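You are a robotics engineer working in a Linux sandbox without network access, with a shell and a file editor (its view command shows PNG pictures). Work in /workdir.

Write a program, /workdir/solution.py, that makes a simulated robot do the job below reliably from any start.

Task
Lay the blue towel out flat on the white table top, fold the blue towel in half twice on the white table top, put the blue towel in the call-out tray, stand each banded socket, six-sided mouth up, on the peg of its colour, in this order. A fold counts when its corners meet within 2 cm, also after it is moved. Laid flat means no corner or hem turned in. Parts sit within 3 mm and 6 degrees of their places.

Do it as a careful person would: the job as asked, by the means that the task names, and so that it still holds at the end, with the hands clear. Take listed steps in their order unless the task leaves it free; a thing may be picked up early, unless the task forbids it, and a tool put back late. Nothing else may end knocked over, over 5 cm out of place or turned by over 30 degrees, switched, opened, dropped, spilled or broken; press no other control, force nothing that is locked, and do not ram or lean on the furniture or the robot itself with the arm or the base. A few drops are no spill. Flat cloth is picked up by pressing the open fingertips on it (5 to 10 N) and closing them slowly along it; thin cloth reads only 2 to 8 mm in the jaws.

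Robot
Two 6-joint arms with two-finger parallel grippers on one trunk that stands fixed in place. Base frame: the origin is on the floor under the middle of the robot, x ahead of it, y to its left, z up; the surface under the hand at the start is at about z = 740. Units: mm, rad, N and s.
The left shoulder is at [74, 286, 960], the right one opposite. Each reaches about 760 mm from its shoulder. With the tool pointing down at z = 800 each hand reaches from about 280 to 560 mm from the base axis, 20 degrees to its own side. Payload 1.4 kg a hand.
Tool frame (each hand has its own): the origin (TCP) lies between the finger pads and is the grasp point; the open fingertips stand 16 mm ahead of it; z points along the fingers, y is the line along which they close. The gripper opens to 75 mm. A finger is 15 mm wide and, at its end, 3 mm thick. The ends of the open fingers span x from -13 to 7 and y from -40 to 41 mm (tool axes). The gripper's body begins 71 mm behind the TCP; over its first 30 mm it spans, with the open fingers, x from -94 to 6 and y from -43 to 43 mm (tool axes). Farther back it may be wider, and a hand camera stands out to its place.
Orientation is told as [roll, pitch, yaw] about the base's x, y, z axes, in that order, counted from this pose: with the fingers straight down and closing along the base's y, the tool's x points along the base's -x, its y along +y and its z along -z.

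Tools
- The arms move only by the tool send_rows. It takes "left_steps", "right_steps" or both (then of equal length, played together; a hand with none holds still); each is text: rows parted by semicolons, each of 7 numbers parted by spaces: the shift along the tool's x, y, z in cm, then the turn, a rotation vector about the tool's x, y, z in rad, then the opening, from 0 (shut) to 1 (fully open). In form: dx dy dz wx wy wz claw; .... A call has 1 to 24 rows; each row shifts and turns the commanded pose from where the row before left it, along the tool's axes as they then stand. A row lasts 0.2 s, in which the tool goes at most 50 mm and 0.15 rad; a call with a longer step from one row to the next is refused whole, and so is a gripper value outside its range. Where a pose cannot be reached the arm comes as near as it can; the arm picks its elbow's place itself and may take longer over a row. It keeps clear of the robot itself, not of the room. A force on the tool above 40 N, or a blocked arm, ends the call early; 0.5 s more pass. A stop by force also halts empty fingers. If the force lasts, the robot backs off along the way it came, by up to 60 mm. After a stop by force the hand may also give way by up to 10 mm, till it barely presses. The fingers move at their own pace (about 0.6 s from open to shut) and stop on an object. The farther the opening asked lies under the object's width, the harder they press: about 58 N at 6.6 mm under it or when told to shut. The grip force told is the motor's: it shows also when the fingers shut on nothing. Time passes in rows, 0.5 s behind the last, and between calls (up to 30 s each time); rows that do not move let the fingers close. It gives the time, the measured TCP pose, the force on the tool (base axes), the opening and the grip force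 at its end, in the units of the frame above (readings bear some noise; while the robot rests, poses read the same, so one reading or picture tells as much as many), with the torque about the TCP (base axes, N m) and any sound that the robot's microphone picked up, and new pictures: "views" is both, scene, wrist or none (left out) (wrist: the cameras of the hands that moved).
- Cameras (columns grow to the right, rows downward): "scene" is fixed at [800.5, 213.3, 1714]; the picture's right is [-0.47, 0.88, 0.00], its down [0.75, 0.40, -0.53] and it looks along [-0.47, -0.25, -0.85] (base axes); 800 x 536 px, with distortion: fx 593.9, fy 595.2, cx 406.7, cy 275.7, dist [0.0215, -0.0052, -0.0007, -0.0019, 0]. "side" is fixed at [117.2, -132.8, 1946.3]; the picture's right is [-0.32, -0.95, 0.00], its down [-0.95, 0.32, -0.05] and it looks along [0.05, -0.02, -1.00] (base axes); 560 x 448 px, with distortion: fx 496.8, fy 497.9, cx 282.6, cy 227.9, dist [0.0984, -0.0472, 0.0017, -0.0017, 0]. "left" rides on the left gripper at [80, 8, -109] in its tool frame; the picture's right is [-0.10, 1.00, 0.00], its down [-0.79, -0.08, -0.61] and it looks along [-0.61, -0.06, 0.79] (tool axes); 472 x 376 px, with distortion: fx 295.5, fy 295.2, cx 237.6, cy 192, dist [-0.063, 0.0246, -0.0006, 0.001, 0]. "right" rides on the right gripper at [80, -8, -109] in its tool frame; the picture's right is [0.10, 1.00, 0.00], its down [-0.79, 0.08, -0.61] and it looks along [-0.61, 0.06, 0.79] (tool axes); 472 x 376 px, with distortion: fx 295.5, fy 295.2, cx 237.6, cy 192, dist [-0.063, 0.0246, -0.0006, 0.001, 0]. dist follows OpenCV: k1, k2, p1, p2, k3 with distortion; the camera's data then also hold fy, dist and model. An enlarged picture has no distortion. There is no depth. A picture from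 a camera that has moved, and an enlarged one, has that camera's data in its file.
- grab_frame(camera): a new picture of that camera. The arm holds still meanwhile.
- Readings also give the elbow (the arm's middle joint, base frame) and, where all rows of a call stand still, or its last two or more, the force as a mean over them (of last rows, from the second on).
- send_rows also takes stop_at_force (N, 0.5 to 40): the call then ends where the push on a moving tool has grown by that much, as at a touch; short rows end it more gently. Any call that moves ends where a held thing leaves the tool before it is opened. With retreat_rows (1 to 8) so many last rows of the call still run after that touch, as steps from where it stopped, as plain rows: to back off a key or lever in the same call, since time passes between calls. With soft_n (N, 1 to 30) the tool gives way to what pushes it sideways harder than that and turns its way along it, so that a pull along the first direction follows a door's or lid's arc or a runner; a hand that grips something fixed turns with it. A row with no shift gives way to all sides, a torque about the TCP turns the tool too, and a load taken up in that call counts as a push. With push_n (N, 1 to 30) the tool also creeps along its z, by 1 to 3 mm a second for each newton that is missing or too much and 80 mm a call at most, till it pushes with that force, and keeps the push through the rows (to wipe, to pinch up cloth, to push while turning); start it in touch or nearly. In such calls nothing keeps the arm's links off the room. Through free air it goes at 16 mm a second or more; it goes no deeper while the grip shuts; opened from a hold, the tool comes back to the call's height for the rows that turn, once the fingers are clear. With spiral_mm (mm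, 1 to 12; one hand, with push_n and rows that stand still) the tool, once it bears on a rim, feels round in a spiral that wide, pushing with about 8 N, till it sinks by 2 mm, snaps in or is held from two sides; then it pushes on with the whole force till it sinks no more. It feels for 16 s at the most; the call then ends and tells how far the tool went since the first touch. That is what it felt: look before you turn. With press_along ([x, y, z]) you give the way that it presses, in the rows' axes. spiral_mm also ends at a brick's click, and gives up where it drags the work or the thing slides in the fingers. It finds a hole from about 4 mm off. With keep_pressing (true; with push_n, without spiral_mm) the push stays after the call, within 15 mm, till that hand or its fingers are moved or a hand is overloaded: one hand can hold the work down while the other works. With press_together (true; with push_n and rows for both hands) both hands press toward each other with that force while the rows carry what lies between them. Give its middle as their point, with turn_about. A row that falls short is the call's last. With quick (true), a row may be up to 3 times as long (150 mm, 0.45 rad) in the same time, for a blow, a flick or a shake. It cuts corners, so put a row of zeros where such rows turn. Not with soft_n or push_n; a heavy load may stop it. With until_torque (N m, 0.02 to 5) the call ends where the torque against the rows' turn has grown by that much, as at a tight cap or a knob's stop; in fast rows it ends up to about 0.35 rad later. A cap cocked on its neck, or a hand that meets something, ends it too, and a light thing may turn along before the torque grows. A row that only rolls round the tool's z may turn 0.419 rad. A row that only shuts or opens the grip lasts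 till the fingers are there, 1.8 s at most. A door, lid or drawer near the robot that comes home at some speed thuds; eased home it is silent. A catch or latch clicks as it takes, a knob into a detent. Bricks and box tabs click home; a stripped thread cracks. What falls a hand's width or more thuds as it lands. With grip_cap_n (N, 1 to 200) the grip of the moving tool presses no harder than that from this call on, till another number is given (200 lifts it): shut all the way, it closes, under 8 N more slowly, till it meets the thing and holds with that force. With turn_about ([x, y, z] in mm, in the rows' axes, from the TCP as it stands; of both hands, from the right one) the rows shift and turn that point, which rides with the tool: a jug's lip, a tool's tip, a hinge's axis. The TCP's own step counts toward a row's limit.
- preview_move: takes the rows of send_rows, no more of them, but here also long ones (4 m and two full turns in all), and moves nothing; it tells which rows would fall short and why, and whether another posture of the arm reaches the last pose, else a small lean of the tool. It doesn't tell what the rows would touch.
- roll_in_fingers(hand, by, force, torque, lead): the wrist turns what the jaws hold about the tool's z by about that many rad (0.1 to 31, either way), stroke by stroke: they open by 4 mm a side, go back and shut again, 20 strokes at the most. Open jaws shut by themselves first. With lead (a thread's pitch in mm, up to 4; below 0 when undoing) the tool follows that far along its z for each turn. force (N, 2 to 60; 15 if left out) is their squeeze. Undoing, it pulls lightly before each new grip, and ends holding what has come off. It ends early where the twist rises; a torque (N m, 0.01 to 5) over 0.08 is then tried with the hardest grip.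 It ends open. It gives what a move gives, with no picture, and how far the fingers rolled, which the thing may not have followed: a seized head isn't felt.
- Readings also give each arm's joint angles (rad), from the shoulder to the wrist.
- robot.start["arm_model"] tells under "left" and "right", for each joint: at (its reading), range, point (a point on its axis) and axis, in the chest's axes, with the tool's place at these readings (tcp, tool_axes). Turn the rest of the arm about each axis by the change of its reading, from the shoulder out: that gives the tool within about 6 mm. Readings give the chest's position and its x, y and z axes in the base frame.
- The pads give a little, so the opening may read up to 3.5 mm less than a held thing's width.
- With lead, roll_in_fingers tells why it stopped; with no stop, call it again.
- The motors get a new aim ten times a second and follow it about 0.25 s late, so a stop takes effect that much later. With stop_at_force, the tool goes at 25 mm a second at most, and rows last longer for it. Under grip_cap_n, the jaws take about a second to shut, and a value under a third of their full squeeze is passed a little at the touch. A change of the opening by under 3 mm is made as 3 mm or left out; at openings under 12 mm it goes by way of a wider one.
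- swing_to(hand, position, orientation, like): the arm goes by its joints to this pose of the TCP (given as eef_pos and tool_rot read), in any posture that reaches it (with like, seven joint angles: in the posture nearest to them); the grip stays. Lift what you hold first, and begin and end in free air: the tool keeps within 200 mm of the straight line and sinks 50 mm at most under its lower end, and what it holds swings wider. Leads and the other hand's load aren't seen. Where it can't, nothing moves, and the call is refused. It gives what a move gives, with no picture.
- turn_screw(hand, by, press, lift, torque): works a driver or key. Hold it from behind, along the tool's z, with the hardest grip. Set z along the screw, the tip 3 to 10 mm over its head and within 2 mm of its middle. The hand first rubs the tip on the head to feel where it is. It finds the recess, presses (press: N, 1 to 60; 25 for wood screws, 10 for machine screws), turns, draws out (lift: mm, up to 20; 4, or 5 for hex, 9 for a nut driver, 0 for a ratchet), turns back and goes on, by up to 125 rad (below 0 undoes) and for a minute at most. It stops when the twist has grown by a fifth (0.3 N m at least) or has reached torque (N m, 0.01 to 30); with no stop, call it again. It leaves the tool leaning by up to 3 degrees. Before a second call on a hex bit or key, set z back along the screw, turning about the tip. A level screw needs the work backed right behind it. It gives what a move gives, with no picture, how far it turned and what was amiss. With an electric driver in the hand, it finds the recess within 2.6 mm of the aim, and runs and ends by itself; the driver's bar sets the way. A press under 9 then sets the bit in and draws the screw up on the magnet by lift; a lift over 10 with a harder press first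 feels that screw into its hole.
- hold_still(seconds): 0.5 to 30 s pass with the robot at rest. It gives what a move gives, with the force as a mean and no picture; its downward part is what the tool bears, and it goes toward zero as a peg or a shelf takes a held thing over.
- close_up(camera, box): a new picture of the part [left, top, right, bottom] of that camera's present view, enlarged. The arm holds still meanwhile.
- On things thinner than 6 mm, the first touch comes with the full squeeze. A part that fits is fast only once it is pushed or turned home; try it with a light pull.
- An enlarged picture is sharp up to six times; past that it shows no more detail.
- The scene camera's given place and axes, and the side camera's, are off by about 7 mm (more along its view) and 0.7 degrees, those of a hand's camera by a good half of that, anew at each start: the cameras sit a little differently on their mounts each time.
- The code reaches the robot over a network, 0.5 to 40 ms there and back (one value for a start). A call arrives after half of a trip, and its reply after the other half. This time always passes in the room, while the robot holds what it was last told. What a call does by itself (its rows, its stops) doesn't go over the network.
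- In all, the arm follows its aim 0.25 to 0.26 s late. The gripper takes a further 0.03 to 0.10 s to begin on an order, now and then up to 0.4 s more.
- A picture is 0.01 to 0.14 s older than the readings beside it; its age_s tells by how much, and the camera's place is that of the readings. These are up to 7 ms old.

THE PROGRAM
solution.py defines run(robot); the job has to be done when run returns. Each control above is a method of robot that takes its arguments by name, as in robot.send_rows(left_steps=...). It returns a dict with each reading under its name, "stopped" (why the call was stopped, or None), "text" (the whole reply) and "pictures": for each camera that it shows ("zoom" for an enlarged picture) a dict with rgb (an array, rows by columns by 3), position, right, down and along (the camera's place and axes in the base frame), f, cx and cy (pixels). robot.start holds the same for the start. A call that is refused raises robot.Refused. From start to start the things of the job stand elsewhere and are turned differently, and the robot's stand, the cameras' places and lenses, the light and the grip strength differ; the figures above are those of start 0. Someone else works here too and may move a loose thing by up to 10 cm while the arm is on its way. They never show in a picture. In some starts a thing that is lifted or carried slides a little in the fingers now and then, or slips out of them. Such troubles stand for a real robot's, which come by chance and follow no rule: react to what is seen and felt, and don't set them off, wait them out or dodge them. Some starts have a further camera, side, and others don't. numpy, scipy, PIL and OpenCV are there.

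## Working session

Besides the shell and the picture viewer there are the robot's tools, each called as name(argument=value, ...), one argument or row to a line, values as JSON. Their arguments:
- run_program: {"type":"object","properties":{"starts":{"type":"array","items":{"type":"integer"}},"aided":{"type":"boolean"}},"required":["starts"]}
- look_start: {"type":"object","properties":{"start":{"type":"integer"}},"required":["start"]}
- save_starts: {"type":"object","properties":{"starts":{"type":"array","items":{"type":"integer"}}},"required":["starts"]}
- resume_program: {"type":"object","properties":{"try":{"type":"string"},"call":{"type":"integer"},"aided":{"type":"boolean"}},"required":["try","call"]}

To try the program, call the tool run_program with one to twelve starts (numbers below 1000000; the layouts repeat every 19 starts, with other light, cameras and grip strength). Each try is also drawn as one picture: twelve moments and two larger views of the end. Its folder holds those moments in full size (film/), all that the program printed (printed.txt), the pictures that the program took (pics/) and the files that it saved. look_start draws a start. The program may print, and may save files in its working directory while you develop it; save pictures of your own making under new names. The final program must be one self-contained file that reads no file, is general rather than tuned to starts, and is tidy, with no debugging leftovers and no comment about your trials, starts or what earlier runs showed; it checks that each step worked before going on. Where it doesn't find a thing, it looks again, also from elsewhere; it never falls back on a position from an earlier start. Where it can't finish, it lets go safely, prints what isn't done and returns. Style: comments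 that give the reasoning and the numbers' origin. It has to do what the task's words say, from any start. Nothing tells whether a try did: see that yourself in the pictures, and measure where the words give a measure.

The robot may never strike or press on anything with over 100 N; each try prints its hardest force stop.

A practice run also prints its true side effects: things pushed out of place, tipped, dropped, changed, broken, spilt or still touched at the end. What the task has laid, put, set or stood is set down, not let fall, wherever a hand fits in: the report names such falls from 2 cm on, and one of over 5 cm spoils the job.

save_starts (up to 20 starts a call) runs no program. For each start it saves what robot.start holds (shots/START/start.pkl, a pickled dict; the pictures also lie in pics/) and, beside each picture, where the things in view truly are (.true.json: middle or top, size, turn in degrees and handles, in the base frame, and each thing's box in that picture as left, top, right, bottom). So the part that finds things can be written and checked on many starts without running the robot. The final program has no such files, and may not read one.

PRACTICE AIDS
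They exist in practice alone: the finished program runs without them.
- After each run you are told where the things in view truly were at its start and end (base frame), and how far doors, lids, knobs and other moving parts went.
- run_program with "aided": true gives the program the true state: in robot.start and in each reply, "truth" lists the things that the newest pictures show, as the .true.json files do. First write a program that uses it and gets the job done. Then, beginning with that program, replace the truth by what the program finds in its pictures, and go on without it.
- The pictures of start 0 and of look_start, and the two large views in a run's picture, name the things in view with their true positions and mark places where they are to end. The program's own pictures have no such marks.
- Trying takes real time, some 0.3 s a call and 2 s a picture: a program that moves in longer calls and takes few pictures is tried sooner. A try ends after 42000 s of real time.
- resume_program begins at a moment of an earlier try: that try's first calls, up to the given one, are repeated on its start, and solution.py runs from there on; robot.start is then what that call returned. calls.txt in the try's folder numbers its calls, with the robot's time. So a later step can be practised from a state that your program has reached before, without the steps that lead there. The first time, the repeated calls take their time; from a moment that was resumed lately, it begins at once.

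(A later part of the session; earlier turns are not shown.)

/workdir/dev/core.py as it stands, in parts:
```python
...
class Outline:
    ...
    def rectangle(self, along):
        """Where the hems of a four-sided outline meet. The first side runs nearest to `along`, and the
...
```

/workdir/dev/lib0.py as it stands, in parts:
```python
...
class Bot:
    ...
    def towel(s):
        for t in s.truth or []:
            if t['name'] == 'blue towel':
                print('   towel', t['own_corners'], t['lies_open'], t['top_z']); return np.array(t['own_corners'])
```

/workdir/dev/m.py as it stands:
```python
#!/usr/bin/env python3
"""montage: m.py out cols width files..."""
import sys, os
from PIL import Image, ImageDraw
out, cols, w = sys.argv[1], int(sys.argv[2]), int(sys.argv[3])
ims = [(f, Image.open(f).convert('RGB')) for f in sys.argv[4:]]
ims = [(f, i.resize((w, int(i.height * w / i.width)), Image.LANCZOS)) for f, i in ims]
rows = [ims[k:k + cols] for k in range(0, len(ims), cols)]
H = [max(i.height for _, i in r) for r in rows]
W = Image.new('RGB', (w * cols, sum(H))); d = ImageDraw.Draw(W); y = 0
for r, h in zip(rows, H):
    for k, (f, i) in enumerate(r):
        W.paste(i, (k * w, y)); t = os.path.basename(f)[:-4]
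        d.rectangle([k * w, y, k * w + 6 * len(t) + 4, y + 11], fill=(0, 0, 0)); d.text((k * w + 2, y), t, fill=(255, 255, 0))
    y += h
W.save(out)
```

```bash
cd /workdir && cat src/64_fold.py src/80_job.py dev/debug.py dev/p19.py dev/p16.py dev/p13.py dev/q.py dev/lg.sh dev/snaps.sh build.sh
```

```text
# ----------------------------------------------------------------------------------------------
# Folding the towel and putting it in the tray
# ----------------------------------------------------------------------------------------------

def trailing(R, forward, angle):
    """Tool axes tilted so that the fingers point back against the way that the hand goes."""
    return rot(np.cross(UP, forward) * angle) @ R


class Towel(Laying):
    """A fold is made by pinching the towel along its middle and lifting it: the ridge becomes the crease,
    and the halves hang corner to corner. Then it is drawn onto the table by the crease."""

    def fold_lengthwise(self, outline):
        rig, lane = self.rig, self.lane
        box = outline.rectangle(lane.side)
        ends = np.array([box[0] + box[3], box[1] + box[2]]) / 2
        along, inset = unit(ends[1] - ends[0]), 22.0
        spots = ends + np.outer([inset, -inset], along)
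        span, drop = dist(*spots), (TOWEL_SHORT - PINCH_OPENING) / 2
        # Each hand keeps one lean all the way, so as not to wring the crease; that limits the way's length.
        for first in range(250, 160, -10):
            way = [(first, drop + 35), (first, drop + 16), (first - min(first - 140, 80), drop - 18), (60, 22), (40, SET_DOWN)]
            points = {hand: [lane.place(out, inset + side, up) for out, up in way] for hand, side in zip(HANDS, (0, span))}
            leans = {hand: rig.least_lean(hand, points[hand] + [spot, spot + 90 * UP], heading(lane.side)) for hand, spot in zip(HANDS, spots)}
            if None not in leans.values():
                break
        else:
            return False
        print('fold1', first, leans)
        if not self.pinch_at(outline, {hand: (spot, aim(heading(along), leans[hand])) for hand, spot in zip(HANDS, spots)}, 100):
            return False
        snap(self, 'pinched')
        if not self.carry({hand: [(at_height(rig.tip(hand), CLOTH_Z + drop + 40), rig.axes(hand))] for hand in HANDS}, speed=100):
            return False
        snap(self, 'lifted')
        if not self.carry({hand: [(point, aim(heading(lane.side), leans[hand])) for point in points[hand]] for hand in HANDS}, speed=100):
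            return False
        snap(self, 'laid')
        self.let_go(HANDS, -lane.out)
        self.middle = lane.place(100, TOWEL_LONG / 2)
        return True

    def fold_across(self, outline):
        """The right hand makes the second fold. Returns the way that its spine faces, or None."""
        rig, lane = self.rig, self.lane
        box = outline.rectangle(lane.side)
        along, spot = unit(box[1] + box[2] - box[0] - box[3]), box.mean(0)
        spot = spot + Q.get('c2', 0) * along + Q.get('a2', 0) * lane.out
        yaw = heading(along) + np.pi / 2
        lean = rig.least_lean('right', [spot, spot + 180 * UP], yaw)
        if lean is None or not self.pinch_at(outline, {'right': (spot, aim(yaw, lean))}, 180, Q.get('o2', 68.0), Q.get('f2', 12.0)):
            return None
        snap(self, 'pinched')
        for _ in range(3):  # a ridge that props the jaws open leaves the inner layer loose
            print('opening', rig.opening('right'))
            if rig.opening('right') < 5:
                break
            rig.go('right', at_height(rig.tip('right'), TABLE_Z + 10), speed=SLOW)
            rig.set_jaws('right', [18, 18, 0, 0])
            self.carry({'right': [(at_height(rig.tip('right'), TABLE_Z + 24), rig.axes('right'))]}, speed=100)
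        _, end, forward, R = min(self.packet_places(lean), key=lambda choice: choice[0])
        return forward if self.draw_down('right', R, end, forward, 190, 275, Q.get('trail2', 0.95)) else None

    def packet_places(self, lean):
        """Ways to lay the packet toward the right shoulder, where the fingers can trail far."""
        rig, lane = self.rig, self.lane
        for bearing in np.arange(-0.8, 0.81, 0.1):
            forward = -toward(bearing)
            for turn in (np.pi / 2, -np.pi / 2):
                R = aim(bearing + turn, lean)
                for out in range(260, 420, 10):
                    end = at_height(SHOULDER['right'] - out * forward, CLOTH_Z)
                    if all(rig.room('right', end + step * forward + up * UP, trailing(R, forward, 0.95)) > 0.1 for step, up in ((0, 16), (43, 51))):
                        line = end - np.outer(np.arange(-40, 320, 30), forward)
                        sides = (line - lane.origin) @ lane.side
                        tight = max(130 - self.shop.gap(line).min(), 100 - self.shop.edge.depth(line).min(), sides.max() - TOWEL_LONG, 0)
                        yield 10 * tight + out + 0.3 * dist(end, self.shop.rail.place(BAY_CENTRE)), end, forward, R
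                        break

    def draw_down(self, hand, R, end, forward, drop, run, trail):
        """Lifts what the hand holds, draws it `run` mm forward onto its bed and lets go at `end`.

        The fingers end up trailing, nearly in line with the cloth. A sharp bend at their tips would
        push the upper layers ahead of the lower ones, by some 17 mm for a right angle.
        """
        rig = self.rig
        way = [(-run, drop + 70, 0), (-run, drop + 20, 0), (75 - run, drop - 24, 0.3), (-40, 45, 0.9), (0, 16, 1)]
        poses = [rig.within_reach(hand, end + step * forward + up * UP, trailing(R, forward, part * trail), 0.05) for step, up, part in way]
        print('draw', fmt([p[0] for p in poses]), fmt([np.arccos(-p[1][2, 2]) for p in poses], 2))
        if not self.carry({hand: [rig.within_reach(hand, at_height(rig.tip(hand), poses[0][0][2]), rig.axes(hand))]}, speed=100):
            return False
        snap(self, 'lifted')
        if not (self.carry({hand: poses[:1]}, speed=120, rest=4) and self.carry({hand: poses[1:]}, speed=100)):
            return False
        snap(self, 'laid')
        rig.jaws[hand] = 26.0
        rig.shift(hand, 11 * (np.cos(trail) * forward + np.sin(trail) * UP), speed=SLOW, rest=2)  # keeps the lower finger off the bed
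        rig.shift(hand, 45 * (np.sin(trail) * forward + np.cos(trail) * UP), speed=SLOW)
        self.middle = end - 70 * forward
        return True

    def is_folded(self, outline, sides, along):
        box = outline.rectangle(along)
        over = dist(box, np.roll(box, -1, 0)) - np.tile(sides, 2)
        blunt = dist(box[:, None], outline.rim).min(1)
        print('folded? over', fmt(over), 'blunt', fmt(blunt), 'area %.3f' % (outline.area / np.prod(sides)))
        return True

    def put_in_tray(self, outline, forward):
        """Takes the packet by its spine and draws it into the bay, toward the pink end.

        Friction alone would not bring up four layers. So one finger rests on them, while the other
        sweeps the spine toward it from the bare table, tilted down by the packet's thickness.
        """
        rig, rail = self.rig, self.shop.rail
        box = outline.rectangle(forward)
        forward, bay, onward = unit(box[1] + box[2] - box[0] - box[3]), rail.place(BAY_CENTRE), -rail.R[:, 1]
        hand = min(HANDS, key=lambda hand: dist(SHOULDER[hand], bay) + 120 * (hand == 'left'))
        opening, deep = Q.get('o3', 70.0), Q.get('deep', 50.0)
        spot = (box[1] + box[2]) / 2 - forward * (deep - opening / 2)
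        turn = np.pi / 2  # between the way that the spine faces and the hand's yaw
        lean = rig.least_lean(hand, [spot, spot + 120 * UP], heading(forward) + turn)
        if lean is None or not self.pinch_at(outline, {hand: (spot, trailing(aim(heading(forward) + turn, lean), forward, 0.1))},
                                             120, opening, Q.get('f3', 8.0), -forward, 8.0):
            return False
        snap(self, 'pinched')
        return self.draw_down(hand, aim(heading(onward) + turn, lean), bay + 90 * onward, onward, 170, 200, Q.get('trail3', 0.5))


# ----------------------------------------------------------------------------------------------
# The job
# ----------------------------------------------------------------------------------------------

class Shop:
    """What is known of the workplace: the tray, the table's edge, the sockets and the towel's lane."""

    def __init__(self, rig, calibration):
        self.rig, self.rail = rig, calibration.rail
        self.edge = TableEdge(self.rail, [fitted for name, _, fitted, _ in calibration.sightings if name in HANDS]
                              + [self.rail.seen_from(view) for view in rig.fixed.values()])
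        self.sockets = {}
        self.lane = None
        rig.ground = self.ground

    def gap(self, points):
        """Distance on the table to the tray or the nearest socket's side."""
        gaps = [self.rail.tray_gap(points)] + [dist(points, place) - 14 for place in self.sockets.values()]
        return np.min(gaps, 0)

    def ground(self, points):
        return TABLE_Z + 31.0 * (self.gap(points) < 25)  # sockets are 30 mm high, the tray 28

    def free_for_fingers(self, points):
        return (self.gap(points) > 20) & (self.edge.depth(points) > 8) & (chest_gap(at_height(points, 800)) > 25)

    def bed(self, point):
        """Height of what cloth at a point lies on: the table, or the tray's floor."""
        return TABLE_Z + 4.0 * (self.rail.tray_gap(point) == 0)


# ---- dev only ----
import time, pickle
np.set_printoptions(suppress=True, linewidth=200)
def fmt(a, n=0):
    a = np.round(np.asarray(a, float), n)
    return str((a.astype(int) if n == 0 else a).tolist()).replace(' ', '')
import builtins
_log = open('log.txt', 'w') if __name__ != 'offline' else None
def print(*a, loud=False, **k):
    builtins.print(*a, file=_log, flush=True, **k)
    if loud: builtins.print(*a, **k)
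class Dbg:
    cal = None
    truth = {}; n = 0; verbose = True; views = []; t0 = time.time(); rig = None
_call = Rig.call
def _dcall(self, control, **a):
    t = time.time(); r = _call(self, control, **a); Dbg.n += 1; Dbg.rig = self
    for th in r.get('truth') or []:
        Dbg.truth[th['name'] + ('_bay' if th['name'] == 'call-out tray' and 'top' in th else '')] = th
    if control == 'send_rows' and (Dbg.verbose or r['stopped']):
        hs = [h for h in HANDS if h + '_steps' in a]
        print('  #%d t%.0f' % (Dbg.n, r['clock']), 'r%d' % (a[hs[0] + '_steps'].count(';') + 1), ' | '.join('%s %s F%s o%.1f g%.0f' % (h[0], fmt(self.tip(h)), fmt(r[h + '_force']), r[h + '_opening'], r[h + '_gripper_force']) for h in hs), (r['stopped'] or '')[:110])
    return r
Rig.call = _dcall
def _keep(f):
    def g(self, name, *a):
        v = f(self, name, *a)
        Dbg.views.append(dict(n=Dbg.n, name=name, p=v.p, R=v.R, pic={k: x for k, x in v.picture.items() if k != 'rgb'}, poses={h: self.pose(h) for h in HANDS}, truth=dict(Dbg.truth), corners=true_corners(False) if Dbg.cal and Dbg.cal.rail and 'call-out tray_bay' in Dbg.truth else None, opening={h: self.opening(h) for h in HANDS}))
        v.n = Dbg.n; cv2.imwrite('v%03d_%s.png' % (Dbg.n, name), v.rgb[..., ::-1])
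        pickle.dump(Dbg.views, open('views.pkl', 'wb'))
        return v
    return g
Rig.look = _keep(Rig.look); Rig.look_at = _keep(Rig.look_at)
def true_corners(show=True):
    t = Dbg.truth.get('blue towel')
    if t is None: return None
    c = mine(t['own_corners'])
    if show: print('     towel', fmt(c), t['lies_open'], 'top', t['top_z'], 'apart', fmt(sorted(np.linalg.norm(c[i] - c[j]) for i in range(4) for j in range(i)), 0)[1:-1].split(',')[1::4])
    return c
def mine(p):
    T = Dbg.truth['call-out tray_bay']; Q = rot([0, 0, np.radians(T['yaw'] + 90)])
    return Dbg.cal.rail.place((np.asarray(p, float) - T['top']) @ Q + BAY_CENTRE)
_ci = Calibration.__init__
def _dci(self, rig):
    _ci(self, rig); Dbg.cal = self
    for th in rig.robot.start.get('truth') or []:
        Dbg.truth[th['name'] + ('_bay' if th['name'] == 'call-out tray' and 'top' in th else '')] = th
Calibration.__init__ = _dci
def save_state(rig, cal, **more):
    pickle.dump(dict(arms={h: (a.error, a.mount) for h, a in rig.arms.items()}, fixed={n: (v.picture, v.p, v.R) for n, v in rig.fixed.items()},
        lenses={n: v.picture for n, v in rig.lenses.items()}, rail=(*cal.rail.origin[:2], cal.rail.yaw), truth=Dbg.truth, **more), open('state.pkl', 'wb'))
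def load_state(robot, path, n=0):
    s = pickle.load(open(path, 'rb'))
    rig = Rig.__new__(Rig); rig.robot = robot; rig.reply = robot.start; rig.arms = {}
    for h in HANDS:
        a = Arm.__new__(Arm); a.hand = h; a.error, a.mount = s['arms'][h]; rig.arms[h] = a
    rig.fixed = {n: View(*v) for n, v in s['fixed'].items()}; rig.lenses = {n: View(p) for n, p in s['lenses'].items()}
    if robot.start is not None and 'left_opening' in robot.start:
        rig.jaws = {h: 0.0 if robot.start[h + '_gripper_force'] > 3 else robot.start[h + '_opening'] for h in HANDS}
    Dbg.truth.update(s.get('truth', {})); cal = Calibration(rig); cal.rail = Rail(*s['rail']); Dbg.n = n; Dbg.rig = rig
    pickle.dump(s, open('state.pkl', 'wb'))
    return rig, cal, s
def restore(robot):
    """Claims the first queued experiment whose moment matches the clock."""
    import glob, os
    for f in sorted(glob.glob('/workdir/tmp/queue/*.pkl')):
        q = pickle.load(open(f, 'rb'))
        t = float(open('/workdir/runs/%s/calls.txt' % q['run']).read().split('\n')[q['call'] - 1].split()[1])
        if abs(t - robot.start['clock']) < 0.11:
            try: os.rename(f, f + '.done')
            except OSError: continue
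            break
    else: raise SystemExit('nothing queued')
    rig, cal, s = load_state(robot, '/workdir/runs/%s/state.pkl' % q['run'], q['call'])
    shop = Shop.__new__(Shop); shop.rig, shop.rail = rig, cal.rail; rig.ground = shop.ground
    shop.edge = TableEdge.__new__(TableEdge); vars(shop.edge).update(s['edge'])
    shop.lane = Lane.__new__(Lane); vars(shop.lane).update(s['lane']); shop.sockets = s['sockets']
    print('EXP', q, loud=True); Q.update(q)
    return rig, shop, q
def true_sockets(): return {k.split()[0]: mine(t['centre']) for k, t in Dbg.truth.items() if 'socket' in k}
_sv = Cloth.survey
def _dsv(self, **k):
    o = _sv(self, **k); print('survey at', Dbg.n, len(o)); true_corners(); return o
Cloth.survey = _dsv
Q = {}
def snap(t, what):
    rig = t.rig; c = np.mean([rig.tip(h) for h in HANDS if t.holds(h)] or [t.middle], 0)
    rig.look_at('scene', [at_height(c, z) + (x, y, 0) for x in (-200, 200) for y in (-260, 260) for z in (740, 850)]); print('SNAP', what, Dbg.n, end=''); true_corners()
def run(robot):
    rig, shop, q = restore(robot); t = Towel(shop); lane = shop.lane; hand = 'right'
    o = t.survey()[0]; c0 = true_corners(False)
    box = o.rectangle(lane.side); along = unit(box[1] + box[2] - box[0] - box[3]); out = np.cross(UP, along)
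    opening, force, R = q['o'], q['f'], aim(heading(out), 0)
    spot = box.mean(0) + q.get('a', 0) * out
    view = t.hover(hand, spot, R, 180); spot = o.as_seen(spot, view, lambda p: rig.clear_of_fingers(hand, view, p))
    rig.jaws[hand] = opening
    for height, speed in ((45, 150), (16, SLOW), (9, SLOW)): rig.go(hand, at_height(spot, TABLE_Z + height), R, speed=speed)
    rig.set_jaws(hand, [opening] * 8, **t.pressing([hand], force))
    t.slide_jaws([hand], q.get('shut', 0), 0 * out, force)
    def report(what):
        snap(t, what); c = true_corners(False); tip = rig.tip(hand); d = c - tip
        print('REP', what, 'o%.1f g%.0f' % (rig.opening(hand), rig.reply[hand + '_gripper_force']), 'along', fmt((c - c0) @ along if what != 'hang' else d @ along), 'out', fmt(d @ out), 'down', fmt(-d[:, 2]), 'spread %.0f' % np.linalg.norm(c[:, None] - c, axis=-1).max())
    report('closed'); tip = rig.tip(hand)
    rig.go(hand, tip + 60 * UP, R, speed=q.get('v', 100)); report('low')
    rig.go(hand, tip + 240 * UP, R, speed=q.get('v', 100), rest=4); report('hang')
def folds(t, o, k=1):
    if k <= 1:
        ok = t.fold_lengthwise(o); print('fold1', ok); o = t.survey()[0]; t.is_folded(o, (TOWEL_LONG, TOWEL_SHORT / 2), t.lane.side)
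        if not ok: return
    f = t.fold_across(o); print('fold2', f)
    if f is None: return
    o = t.survey()[0]; t.is_folded(o, (TOWEL_LONG / 2, TOWEL_SHORT / 2), f)
    c = true_corners(False)
    if np.linalg.norm(c[:, None] - c, axis=-1).max() > 45 or Q.get('notray'): return
    print('tray', t.put_in_tray(o, f)); o = t.survey()[0]; t.is_folded(o, (TOWEL_LONG / 2, TOWEL_SHORT / 2), t.shop.rail.R[:, 1])
def run(robot):
    rig, shop, q = restore(robot); t = Towel(shop)
    o = t.survey()[0]
    folds(t, o, q.get('stage', 1))
def run(robot):
    rig = Rig(robot); cal = Calibration(rig); Dbg.verbose = False
    cal.run(); shop = Shop(rig, cal); shop.sockets = true_sockets()
    shop.lane = Lane(shop.rail, shop.edge, shop.sockets.values())
    save_state(rig, cal, edge=vars(shop.edge), lane=vars(shop.lane), sockets=shop.sockets); print('calibrated at', Dbg.n)
    print('edge', fmt(shop.rail.local(shop.edge.point)), fmt(shop.rail.R.T @ shop.edge.inward, 2), 'lane', fmt(shop.lane.origin), fmt(shop.lane.out, 2))
    Dbg.verbose = True
    t = Towel(shop)
    global_survey = t.survey; count = [0]
    def limited(**k):
        o = global_survey(**k); count[0] += 1
        if k.get('park', True) and rig.reply['clock'] > 400: t.lies_flat(o); raise GiveUp('time')
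        return o
    t.survey = limited
    try: t.lay_out(); print('FLAT at', rig.reply['clock'], loud=True)
    except GiveUp as e: print(e, loud=True)
"""q.py RUN CALL "k=v,..." ... : queue experiments"""
import sys, pickle, time
for i, a in enumerate(sys.argv[3:] or ['']):
    pickle.dump(dict(run=sys.argv[1], call=int(sys.argv[2]), **eval('dict(%s)' % a)), open('/workdir/tmp/queue/%.3f_%d.pkl' % (time.time(), i), 'wb'))
#!/bin/bash
grep -vE '^  #' /workdir/runs/$1/log.txt | cut -c1-${2:-110}; grep -E '^  #.*(stopped|ended)' /workdir/runs/$1/log.txt | cut -c1-190
#!/bin/bash
# snaps.sh cols width run... : montage of SNAP pictures and the last scene picture
c=$1; w=$2; shift 2; f=""
for r in "$@"; do d=/workdir/runs/$r; l=$(grep SNAP $d/log.txt | awk -v d=$d '{printf "%s/v%03d_scene.png ", d, $3}'); last=$(ls $d/v*_scene.png | sort -V | tail -1); f="$f $l"; [[ "$l" == *"$last"* ]] || f="$f $last"; done
python3 /workdir/dev/m.py /workdir/tmp/a.png $c $w $f
#!/bin/bash
# build.sh            -> final program;  build.sh dev/x.py -> with debug hooks and that run()
cd /workdir
if [ -z "$1" ]; then cat src/[0-9]*.py > solution.py; else cat src/[0-9]*.py dev/debug.py "$@" > solution.py; fi
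python3 -c "import ast;ast.parse(open('solution.py').read())"
cat src/[0-9]*.py > dev/core.py
```

```bash
cd /workdir
ls tmp/queue | grep -v done; ./build.sh dev/p16.py && python3 dev/q.py 021_start11 149 "stage=2,notray=1,o2=56,f2=15,a2=40" "stage=2,notray=1,o2=56,f2=15,a2=52" "stage=2,notray=1,o2=64,f2=15,a2=34" "stage=2,notray=1,o2=50,f2=15,a2=34"
```

```text
(no output)
```

resume_program(
  try="021_start11",
  call=149,
  aided=true,
)

```text
start 11: the program ran to its end; ended at 316 s after 21 calls; force stops 0; side effects: none; picture: runs/035_start11/film.png
truly, at the start (base frame, mm): blue towel middle [380.0, 81.0, 762.0], its own corners [[442.0, 212.0, 750.0], [391.0, 98.0, 741.0], [326.0, -54.0, 742.0], [319.0, 144.0, 741.0]], 26% lying open; white table top top [500.0, -170.0, 740.0], turned 90.0 degrees; call-out tray top [479.0, 380.0, 744.0], turned -90.0 degrees; red banded socket middle [186.0, 226.0, 755.0], turned 98.0 degrees; blue banded socket middle [188.0, 301.0, 755.0], turned -37.0 degrees; green banded socket middle [267.0, 415.0, 755.0], turned -116.0 degrees; yellow banded socket middle [253.0, 507.0, 755.0], turned -16.0 degrees; purple banded socket middle [233.0, 207.0, 755.0], turned -58.0 degrees; orange banded socket middle [184.0, 567.0, 755.0], turned -99.0 degrees; white banded socket middle [208.0, 497.0, 755.0], turned -42.0 degrees; black banded socket middle [271.0, 333.0, 755.0], turned -57.0 degrees; pink banded socket middle [261.0, 458.0, 755.0], turned -102.0 degrees; call-out tray middle [445.0, 380.0, 754.0], turned -90.0 degrees
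truly, at the end (base frame, mm): blue towel middle [450.0, -3.0, 747.0], its own corners [[578.0, -17.0, 743.0], [580.0, -9.0, 741.0], [570.0, -1.0, 741.0], [551.0, -17.0, 741.0]], 27% lying open; white table top top [500.0, -170.0, 740.0], turned 90.0 degrees; call-out tray top [479.0, 380.0, 744.0], turned -90.0 degrees; red banded socket middle [186.0, 226.0, 755.0], turned 98.0 degrees; blue banded socket middle [188.0, 301.0, 755.0], turned -37.0 degrees; green banded socket middle [267.0, 415.0, 755.0], turned -116.0 degrees; yellow banded socket middle [253.0, 507.0, 755.0], turned -16.0 degrees; purple banded socket middle [233.0, 207.0, 755.0], turned -58.0 degrees; orange banded socket middle [184.0, 567.0, 755.0], turned -99.0 degrees; white banded socket middle [208.0, 497.0, 755.0], turned -42.0 degrees; black banded socket middle [271.0, 333.0, 755.0], turned -57.0 degrees; pink banded socket middle [261.0, 458.0, 755.0], turned -102.0 degrees; guide plate middle [276.0, 725.0, 748.0], turned -90.0 degrees; folded orange t-shirt middle [371.0, -739.0, 769.0], turned -89.0 degrees; folded orange t-shirt middle [388.0, -734.0, 749.0], turned -91.0 degrees
EXP {'run': '021_start11', 'call': 149, 'stage': 2, 'notray': 1, 'o2': 56, 'f2': 15, 'a2': 40}
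```

resume_program(
  try="021_start11",
  call=149,
  aided=true,
)

```text
start 11: the program ran to its end; ended at 318 s after 22 calls; force stops 0; side effects: none; picture: runs/036_start11/film.png
truly, at the start (base frame, mm): blue towel middle [380.0, 81.0, 762.0], its own corners [[442.0, 212.0, 750.0], [391.0, 98.0, 741.0], [326.0, -54.0, 742.0], [319.0, 144.0, 741.0]], 26% lying open; white table top top [500.0, -170.0, 740.0], turned 90.0 degrees; call-out tray top [479.0, 380.0, 744.0], turned -90.0 degrees; red banded socket middle [186.0, 226.0, 755.0], turned 98.0 degrees; blue banded socket middle [188.0, 301.0, 755.0], turned -37.0 degrees; green banded socket middle [267.0, 415.0, 755.0], turned -116.0 degrees; yellow banded socket middle [253.0, 507.0, 755.0], turned -16.0 degrees; purple banded socket middle [233.0, 207.0, 755.0], turned -58.0 degrees; orange banded socket middle [184.0, 567.0, 755.0], turned -99.0 degrees; white banded socket middle [208.0, 497.0, 755.0], turned -42.0 degrees; black banded socket middle [271.0, 333.0, 755.0], turned -57.0 degrees; pink banded socket middle [261.0, 458.0, 755.0], turned -102.0 degrees; call-out tray middle [445.0, 380.0, 754.0], turned -90.0 degrees
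truly, at the end (base frame, mm): blue towel middle [466.0, -17.0, 751.0], its own corners [[583.0, -59.0, 743.0], [581.0, -53.0, 741.0], [493.0, -57.0, 742.0], [481.0, -67.0, 742.0]], 25% lying open; white table top top [500.0, -170.0, 740.0], turned 90.0 degrees; call-out tray top [479.0, 380.0, 744.0], turned -90.0 degrees; red banded socket middle [186.0, 226.0, 755.0], turned 98.0 degrees; blue banded socket middle [188.0, 301.0, 755.0], turned -37.0 degrees; green banded socket middle [267.0, 415.0, 755.0], turned -116.0 degrees; yellow banded socket middle [253.0, 507.0, 755.0], turned -16.0 degrees; purple banded socket middle [233.0, 207.0, 755.0], turned -58.0 degrees; orange banded socket middle [184.0, 567.0, 755.0], turned -99.0 degrees; white banded socket middle [208.0, 497.0, 755.0], turned -42.0 degrees; black banded socket middle [271.0, 333.0, 755.0], turned -57.0 degrees; pink banded socket middle [261.0, 458.0, 755.0], turned -102.0 degrees; guide plate middle [276.0, 725.0, 748.0], turned -90.0 degrees; folded orange t-shirt middle [371.0, -739.0, 769.0], turned -89.0 degrees; folded orange t-shirt middle [388.0, -734.0, 749.0], turned -91.0 degrees
EXP {'run': '021_start11', 'call': 149, 'stage': 2, 'notray': 1, 'o2': 56, 'f2': 15, 'a2': 52}
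```

resume_program(
  try="021_start11",
  call=149,
  aided=true,
)

```text
start 11: the program ran to its end; ended at 312 s after 21 calls; force stops 0; side effects: none; picture: runs/037_start11/film.png
truly, at the start (base frame, mm): blue towel middle [380.0, 81.0, 762.0], its own corners [[442.0, 212.0, 750.0], [391.0, 98.0, 741.0], [326.0, -54.0, 742.0], [319.0, 144.0, 741.0]], 26% lying open; white table top top [500.0, -170.0, 740.0], turned 90.0 degrees; call-out tray top [479.0, 380.0, 744.0], turned -90.0 degrees; red banded socket middle [186.0, 226.0, 755.0], turned 98.0 degrees; blue banded socket middle [188.0, 301.0, 755.0], turned -37.0 degrees; green banded socket middle [267.0, 415.0, 755.0], turned -116.0 degrees; yellow banded socket middle [253.0, 507.0, 755.0], turned -16.0 degrees; purple banded socket middle [233.0, 207.0, 755.0], turned -58.0 degrees; orange banded socket middle [184.0, 567.0, 755.0], turned -99.0 degrees; white banded socket middle [208.0, 497.0, 755.0], turned -42.0 degrees; black banded socket middle [271.0, 333.0, 755.0], turned -57.0 degrees; pink banded socket middle [261.0, 458.0, 755.0], turned -102.0 degrees; call-out tray middle [445.0, 380.0, 754.0], turned -90.0 degrees
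truly, at the end (base frame, mm): blue towel middle [456.0, -23.0, 752.0], its own corners [[578.0, -55.0, 742.0], [577.0, -24.0, 741.0], [565.0, -45.0, 741.0], [524.0, -69.0, 744.0]], 26% lying open; white table top top [500.0, -170.0, 740.0], turned 90.0 degrees; call-out tray top [479.0, 380.0, 744.0], turned -90.0 degrees; red banded socket middle [186.0, 226.0, 755.0], turned 98.0 degrees; blue banded socket middle [188.0, 301.0, 755.0], turned -37.0 degrees; green banded socket middle [267.0, 415.0, 755.0], turned -116.0 degrees; yellow banded socket middle [253.0, 507.0, 755.0], turned -16.0 degrees; purple banded socket middle [233.0, 207.0, 755.0], turned -58.0 degrees; orange banded socket middle [184.0, 567.0, 755.0], turned -99.0 degrees; white banded socket middle [208.0, 497.0, 755.0], turned -42.0 degrees; black banded socket middle [271.0, 333.0, 755.0], turned -57.0 degrees; pink banded socket middle [261.0, 458.0, 755.0], turned -102.0 degrees; guide plate middle [276.0, 725.0, 748.0], turned -90.0 degrees; folded orange t-shirt middle [371.0, -739.0, 769.0], turned -89.0 degrees; folded orange t-shirt middle [388.0, -734.0, 749.0], turned -91.0 degrees
EXP {'run': '021_start11', 'call': 149, 'stage': 2, 'notray': 1, 'o2': 64, 'f2': 15, 'a2': 34}
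```

resume_program(
  try="021_start11",
  call=149,
  aided=true,
)

```text
start 11: the program ran to its end; ended at 316 s after 21 calls; force stops 0; side effects: none; picture: runs/038_start11/film.png
truly, at the start (base frame, mm): blue towel middle [380.0, 81.0, 762.0], its own corners [[442.0, 212.0, 750.0], [391.0, 98.0, 741.0], [326.0, -54.0, 742.0], [319.0, 144.0, 741.0]], 26% lying open; white table top top [500.0, -170.0, 740.0], turned 90.0 degrees; call-out tray top [479.0, 380.0, 744.0], turned -90.0 degrees; red banded socket middle [186.0, 226.0, 755.0], turned 98.0 degrees; blue banded socket middle [188.0, 301.0, 755.0], turned -37.0 degrees; green banded socket middle [267.0, 415.0, 755.0], turned -116.0 degrees; yellow banded socket middle [253.0, 507.0, 755.0], turned -16.0 degrees; purple banded socket middle [233.0, 207.0, 755.0], turned -58.0 degrees; orange banded socket middle [184.0, 567.0, 755.0], turned -99.0 degrees; white banded socket middle [208.0, 497.0, 755.0], turned -42.0 degrees; black banded socket middle [271.0, 333.0, 755.0], turned -57.0 degrees; pink banded socket middle [261.0, 458.0, 755.0], turned -102.0 degrees; call-out tray middle [445.0, 380.0, 754.0], turned -90.0 degrees
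truly, at the end (base frame, mm): blue towel middle [449.0, -7.0, 745.0], its own corners [[574.0, -11.0, 745.0], [569.0, 7.0, 742.0], [576.0, -12.0, 741.0], [560.0, -23.0, 742.0]], 26% lying open; white table top top [500.0, -170.0, 740.0], turned 90.0 degrees; call-out tray top [479.0, 380.0, 744.0], turned -90.0 degrees; red banded socket middle [186.0, 226.0, 755.0], turned 98.0 degrees; blue banded socket middle [188.0, 301.0, 755.0], turned -37.0 degrees; green banded socket middle [267.0, 415.0, 755.0], turned -116.0 degrees; yellow banded socket middle [253.0, 507.0, 755.0], turned -16.0 degrees; purple banded socket middle [233.0, 207.0, 755.0], turned -58.0 degrees; orange banded socket middle [184.0, 567.0, 755.0], turned -99.0 degrees; white banded socket middle [208.0, 497.0, 755.0], turned -42.0 degrees; black banded socket middle [271.0, 333.0, 755.0], turned -57.0 degrees; pink banded socket middle [261.0, 458.0, 755.0], turned -102.0 degrees; guide plate middle [276.0, 725.0, 748.0], turned -90.0 degrees; folded orange t-shirt middle [371.0, -739.0, 769.0], turned -89.0 degrees; folded orange t-shirt middle [388.0, -734.0, 749.0], turned -91.0 degrees
EXP {'run': '021_start11', 'call': 149, 'stage': 2, 'notray': 1, 'o2': 50, 'f2': 15, 'a2': 34}
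```

```bash
cd /workdir && for r in 035 036 037 038; do echo == $r; dev/lg.sh ${r}_start11 150 | grep -E 'SNAP|opening|towel|folded' ; done; dev/snaps.sh 4 480 035_start11 036_start11 037_start11 038_start11
```

```text
== 035
     towel [[361,5,743],[356,5,741],[364,-433,741],[372,-426,741]] 0.52 top 758.0 apart ['11', '438']
SNAP pinched 160     towel [[379,-20,743],[375,-20,741],[377,-404,741],[384,-398,741]] 0.46 top 780.0 apart ['9', '384']
opening 2.9
SNAP lifted 162     towel [[377,-215,814],[376,-227,811],[377,-230,808],[380,-228,819]] 0.08 top 1026.0 apart ['9', '16']
SNAP laid 165     towel [[578,-16,743],[579,-9,741],[569,0,741],[550,-17,741]] 0.27 top 779.0 apart ['13', '30']
     towel [[577,-17,743],[579,-9,741],[569,0,741],[550,-16,741]] 0.27 top 778.0 apart ['13', '30']
folded? over [1,2,3,7] blunt [14,4,5,7] area 1.048
== 036
     towel [[361,5,743],[356,5,741],[364,-433,741],[372,-426,741]] 0.52 top 758.0 apart ['11', '438']
SNAP pinched 161     towel [[387,-31,743],[380,-26,741],[382,-407,741],[387,-400,741]] 0.46 top 781.0 apart ['9', '381']
opening 4.8
SNAP lifted 163     towel [[416,-220,828],[404,-224,819],[426,-232,824],[428,-229,839]] 0.09 top 1026.0 apart ['16', '31']
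SNAP laid 166     towel [[582,-59,743],[580,-52,741],[492,-56,742],[479,-66,742]] 0.25 top 771.0 apart ['16', '103']
     towel [[582,-59,743],[580,-53,741],[492,-56,742],[480,-66,742]] 0.25 top 771.0 apart ['16', '102']
folded? over [1,1,-1,-4] blunt [5,6,6,7] area 0.993
== 037
     towel [[361,5,743],[356,5,741],[364,-433,741],[372,-426,741]] 0.52 top 758.0 apart ['11', '438']
SNAP pinched 160     towel [[374,-22,743],[370,-21,741],[371,-404,741],[388,-369,741]] 0.44 top 795.0 apart ['39', '383']
opening 3.3
SNAP lifted 162     towel [[417,-211,841],[403,-212,825],[407,-220,827],[393,-253,848]] 0.09 top 1042.0 apart ['20', '50']
SNAP laid 165     towel [[577,-54,742],[576,-23,741],[564,-43,741],[523,-69,743]] 0.25 top 774.0 apart ['24', '71']
     towel [[577,-55,742],[576,-24,741],[564,-44,741],[523,-68,744]] 0.26 top 772.0 apart ['24', '70']
folded? over [1,2,-3,2] blunt [6,7,3,8] area 1.013
== 038
     towel [[361,5,743],[356,5,741],[364,-433,741],[372,-426,741]] 0.52 top 758.0 apart ['11', '438']
SNAP pinched 160     towel [[370,-20,743],[366,-20,741],[373,-408,741],[379,-404,741]] 0.46 top 794.0 apart ['7', '388']
opening 3.3
SNAP lifted 162     towel [[393,-204,821],[372,-215,810],[368,-218,809],[369,-218,820]] 0.07 top 1031.0 apart ['11', '31']
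SNAP laid 165     towel [[573,-10,744],[568,8,742],[575,-11,741],[559,-23,742]] 0.26 top 769.0 apart ['19', '32']
     towel [[573,-10,745],[568,8,742],[575,-11,741],[559,-22,742]] 0.26 top 762.0 apart ['19', '31']
folded? over [1,1,2,4] blunt [1,5,4,7] area 1.031
```

View /workdir/tmp/a.png

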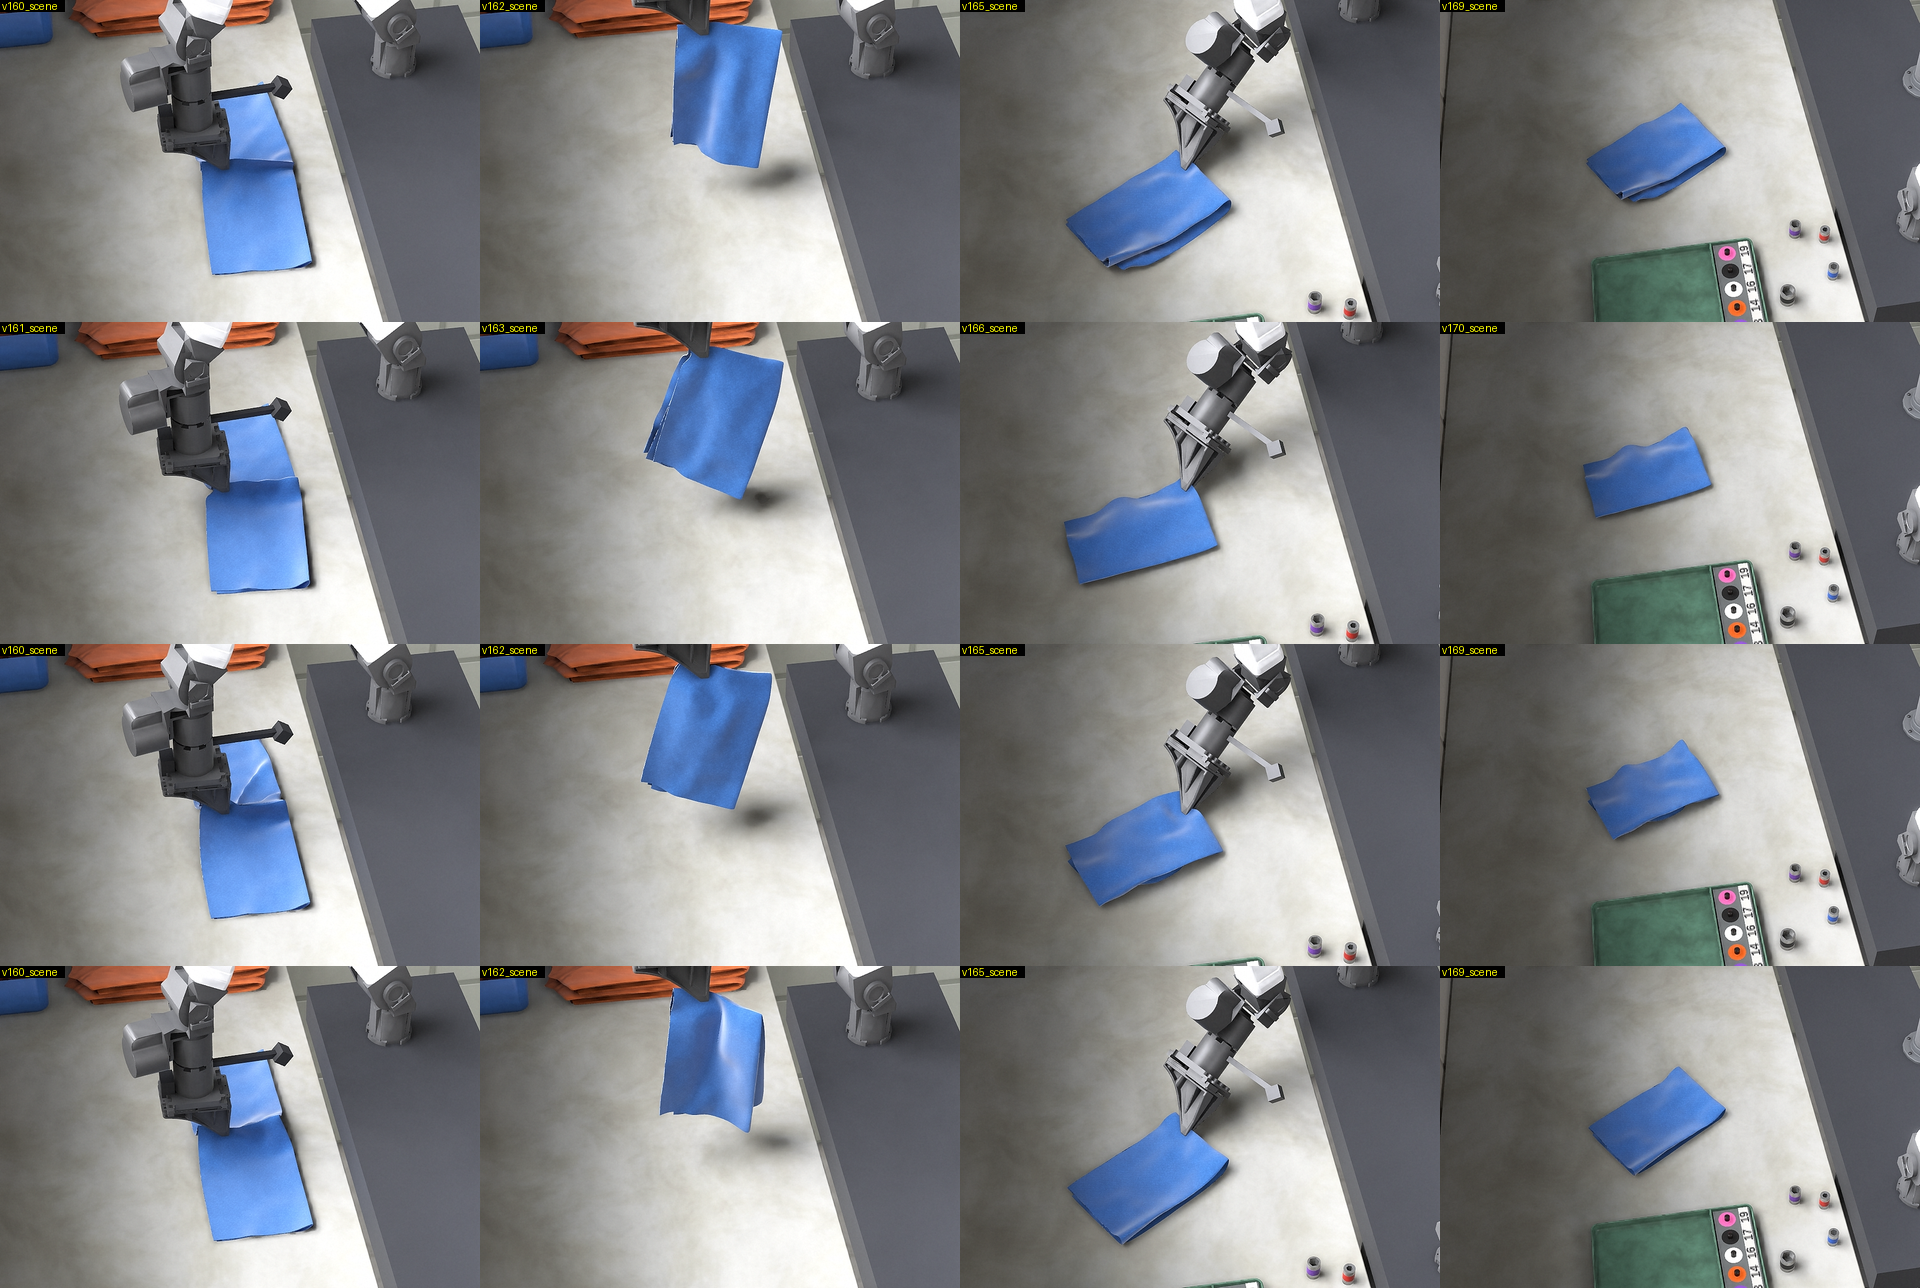

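```bash
cd /workdir && cat dev/p18.py; for r in 024 025; do grep -E 'EXP|SNAP|towel' runs/${r}_start11/log.txt | cut -c1-170; done; dev/snaps.sh 4 480 024_start11 025_start11
```

```text
def squeeze(t, hand, opening, force, drift=np.zeros(3), n=9):
    rig = t.rig; press = t.pressing([hand], force)
    rig.set_jaws(hand, [opening] * 8, **press); print('touch', fmt(rig.tip(hand), 1), fmt(rig.reply[hand + '_force']), fmt(rig.reply[hand + '_wrist_torque'], 2))
    for _ in range(5):
        now = rig.opening(hand); k = max(1, int(round(now / (opening / n))))
        rig.jaws[hand] = 0
        rows = [np.r_[rig.axes(hand).T @ drift * now / k / 20, 0, 0, 0, now * (1 - (i + 1) / k) / 75] for i in range(k)] + [np.zeros(7)] * 2
        if not rig.send({hand: rows}, **press)['stopped']: break
def down(t, hand, spot, R, opening):
    rig = t.rig; rig.jaws[hand] = opening
    for height, speed in ((45, 150), (16, SLOW), (9, SLOW)): rig.go(hand, at_height(spot, TABLE_Z + height), R, speed=speed)
def run(robot):
    rig, shop, q = restore(robot); t = Towel(shop); lane = shop.lane; hand = 'right'
    o = t.survey()[0]; c0 = true_corners(False)
    box = o.rectangle(lane.side); along = unit(box[1] + box[2] - box[0] - box[3]); out = np.cross(UP, along)
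    opening, force = q.get('o', 72), q.get('f', 10)
    R = aim(heading(out), 0)
    if q['mode'] == 'centre':
        spot, drift = box.mean(0) + q.get('off', 0) * along + q.get('across', 0) * out, 0 * along
    else:
        spot, drift = (box[1] + box[2]) / 2 - (q.get('deep', 50) - opening / 2) * along + q.get('across', 0) * out, -along
    view = t.hover(hand, spot, R, 180 if q['mode'] == 'centre' else 110)
    spot = o.as_seen(spot, view, lambda p: rig.clear_of_fingers(hand, view, p))
    tilt = np.radians(q.get('tilt', 0)); R = rot(np.cross(UP, along) * tilt) @ R
    print('right finger lower by %.1f' % (-(R[:, 1] * np.sign(R[:, 1] @ along))[2] * opening))
    down(t, hand, spot, R, opening); squeeze(t, hand, opening, force, drift)
    snap(t, 'pinched'); rig.look(hand); d = (true_corners(False) - c0) @ along
    print('TRIAL', 'open %.1f' % rig.opening(hand), 'top layer', fmt([d[0], d[3]]), 'low layer', fmt([d[1], d[2]]))
    tip = rig.tip(hand); R = aim(heading(out), 0)
    if q['mode'] == 'centre':
        t.carry({hand: [(tip + 235 * UP, R)]}, speed=100); snap(t, 'lifted')
    else:
        mid = at_height(box.mean(0) + q.get('across', 0) * out, TABLE_Z); r = (tip - mid) @ along
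        t.carry({hand: [(mid + s * r * along + u * UP, R) for s, u in ((0.85, 50), (0.3, 110), (0, 120))]}, speed=100); snap(t, 'top')
        t.carry({hand: [(mid + s * r * along + u * UP, R) for s, u in ((-0.5, 95), (-0.9, 45), (-1, 15))]}, speed=100); snap(t, 'over')
        t.let_go([hand], -along); t.survey()
EXP {'run': '021_start11', 'call': 149, 'mode': 'edge', 'o': 66, 'deep': 52, 'tilt': 5.5, 'f': 8}
     towel [[361,5,743],[356,5,741],[364,-433,741],[372,-426,741]] 0.52 top 758.0 apart ['11', '438']
SNAP pinched 159     towel [[362,-1,743],[357,-1,741],[326,-409,741],[341,-408,751]] 0.46 top 781.0 apart ['18', '409']
SNAP top 162     towel [[361,-1,743],[357,-1,741],[336,-224,861],[356,-219,880]] 0.3 top 887.0 apart ['28', '259']
SNAP over 164     towel [[356,9,743],[352,9,741],[330,-57,757],[350,-47,779]] 0.27 top 782.0 apart ['31', '72']
     towel [[356,9,743],[352,9,741],[332,-13,774],[349,-31,773]] 0.27 top 776.0 apart ['25', '51']
EXP {'run': '021_start11', 'call': 149, 'mode': 'centre', 'o': 56, 'f': 20}
     towel [[361,5,743],[356,5,741],[364,-433,741],[372,-426,741]] 0.52 top 758.0 apart ['11', '438']
SNAP pinched 160     towel [[362,-17,743],[357,-16,741],[355,-414,741],[363,-408,741]] 0.46 top 783.0 apart ['10', '398']
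SNAP lifted 163     towel [[340,-201,771],[317,-202,753],[328,-229,752],[346,-223,772]] 0.08 top 988.0 apart ['28', '41']
```

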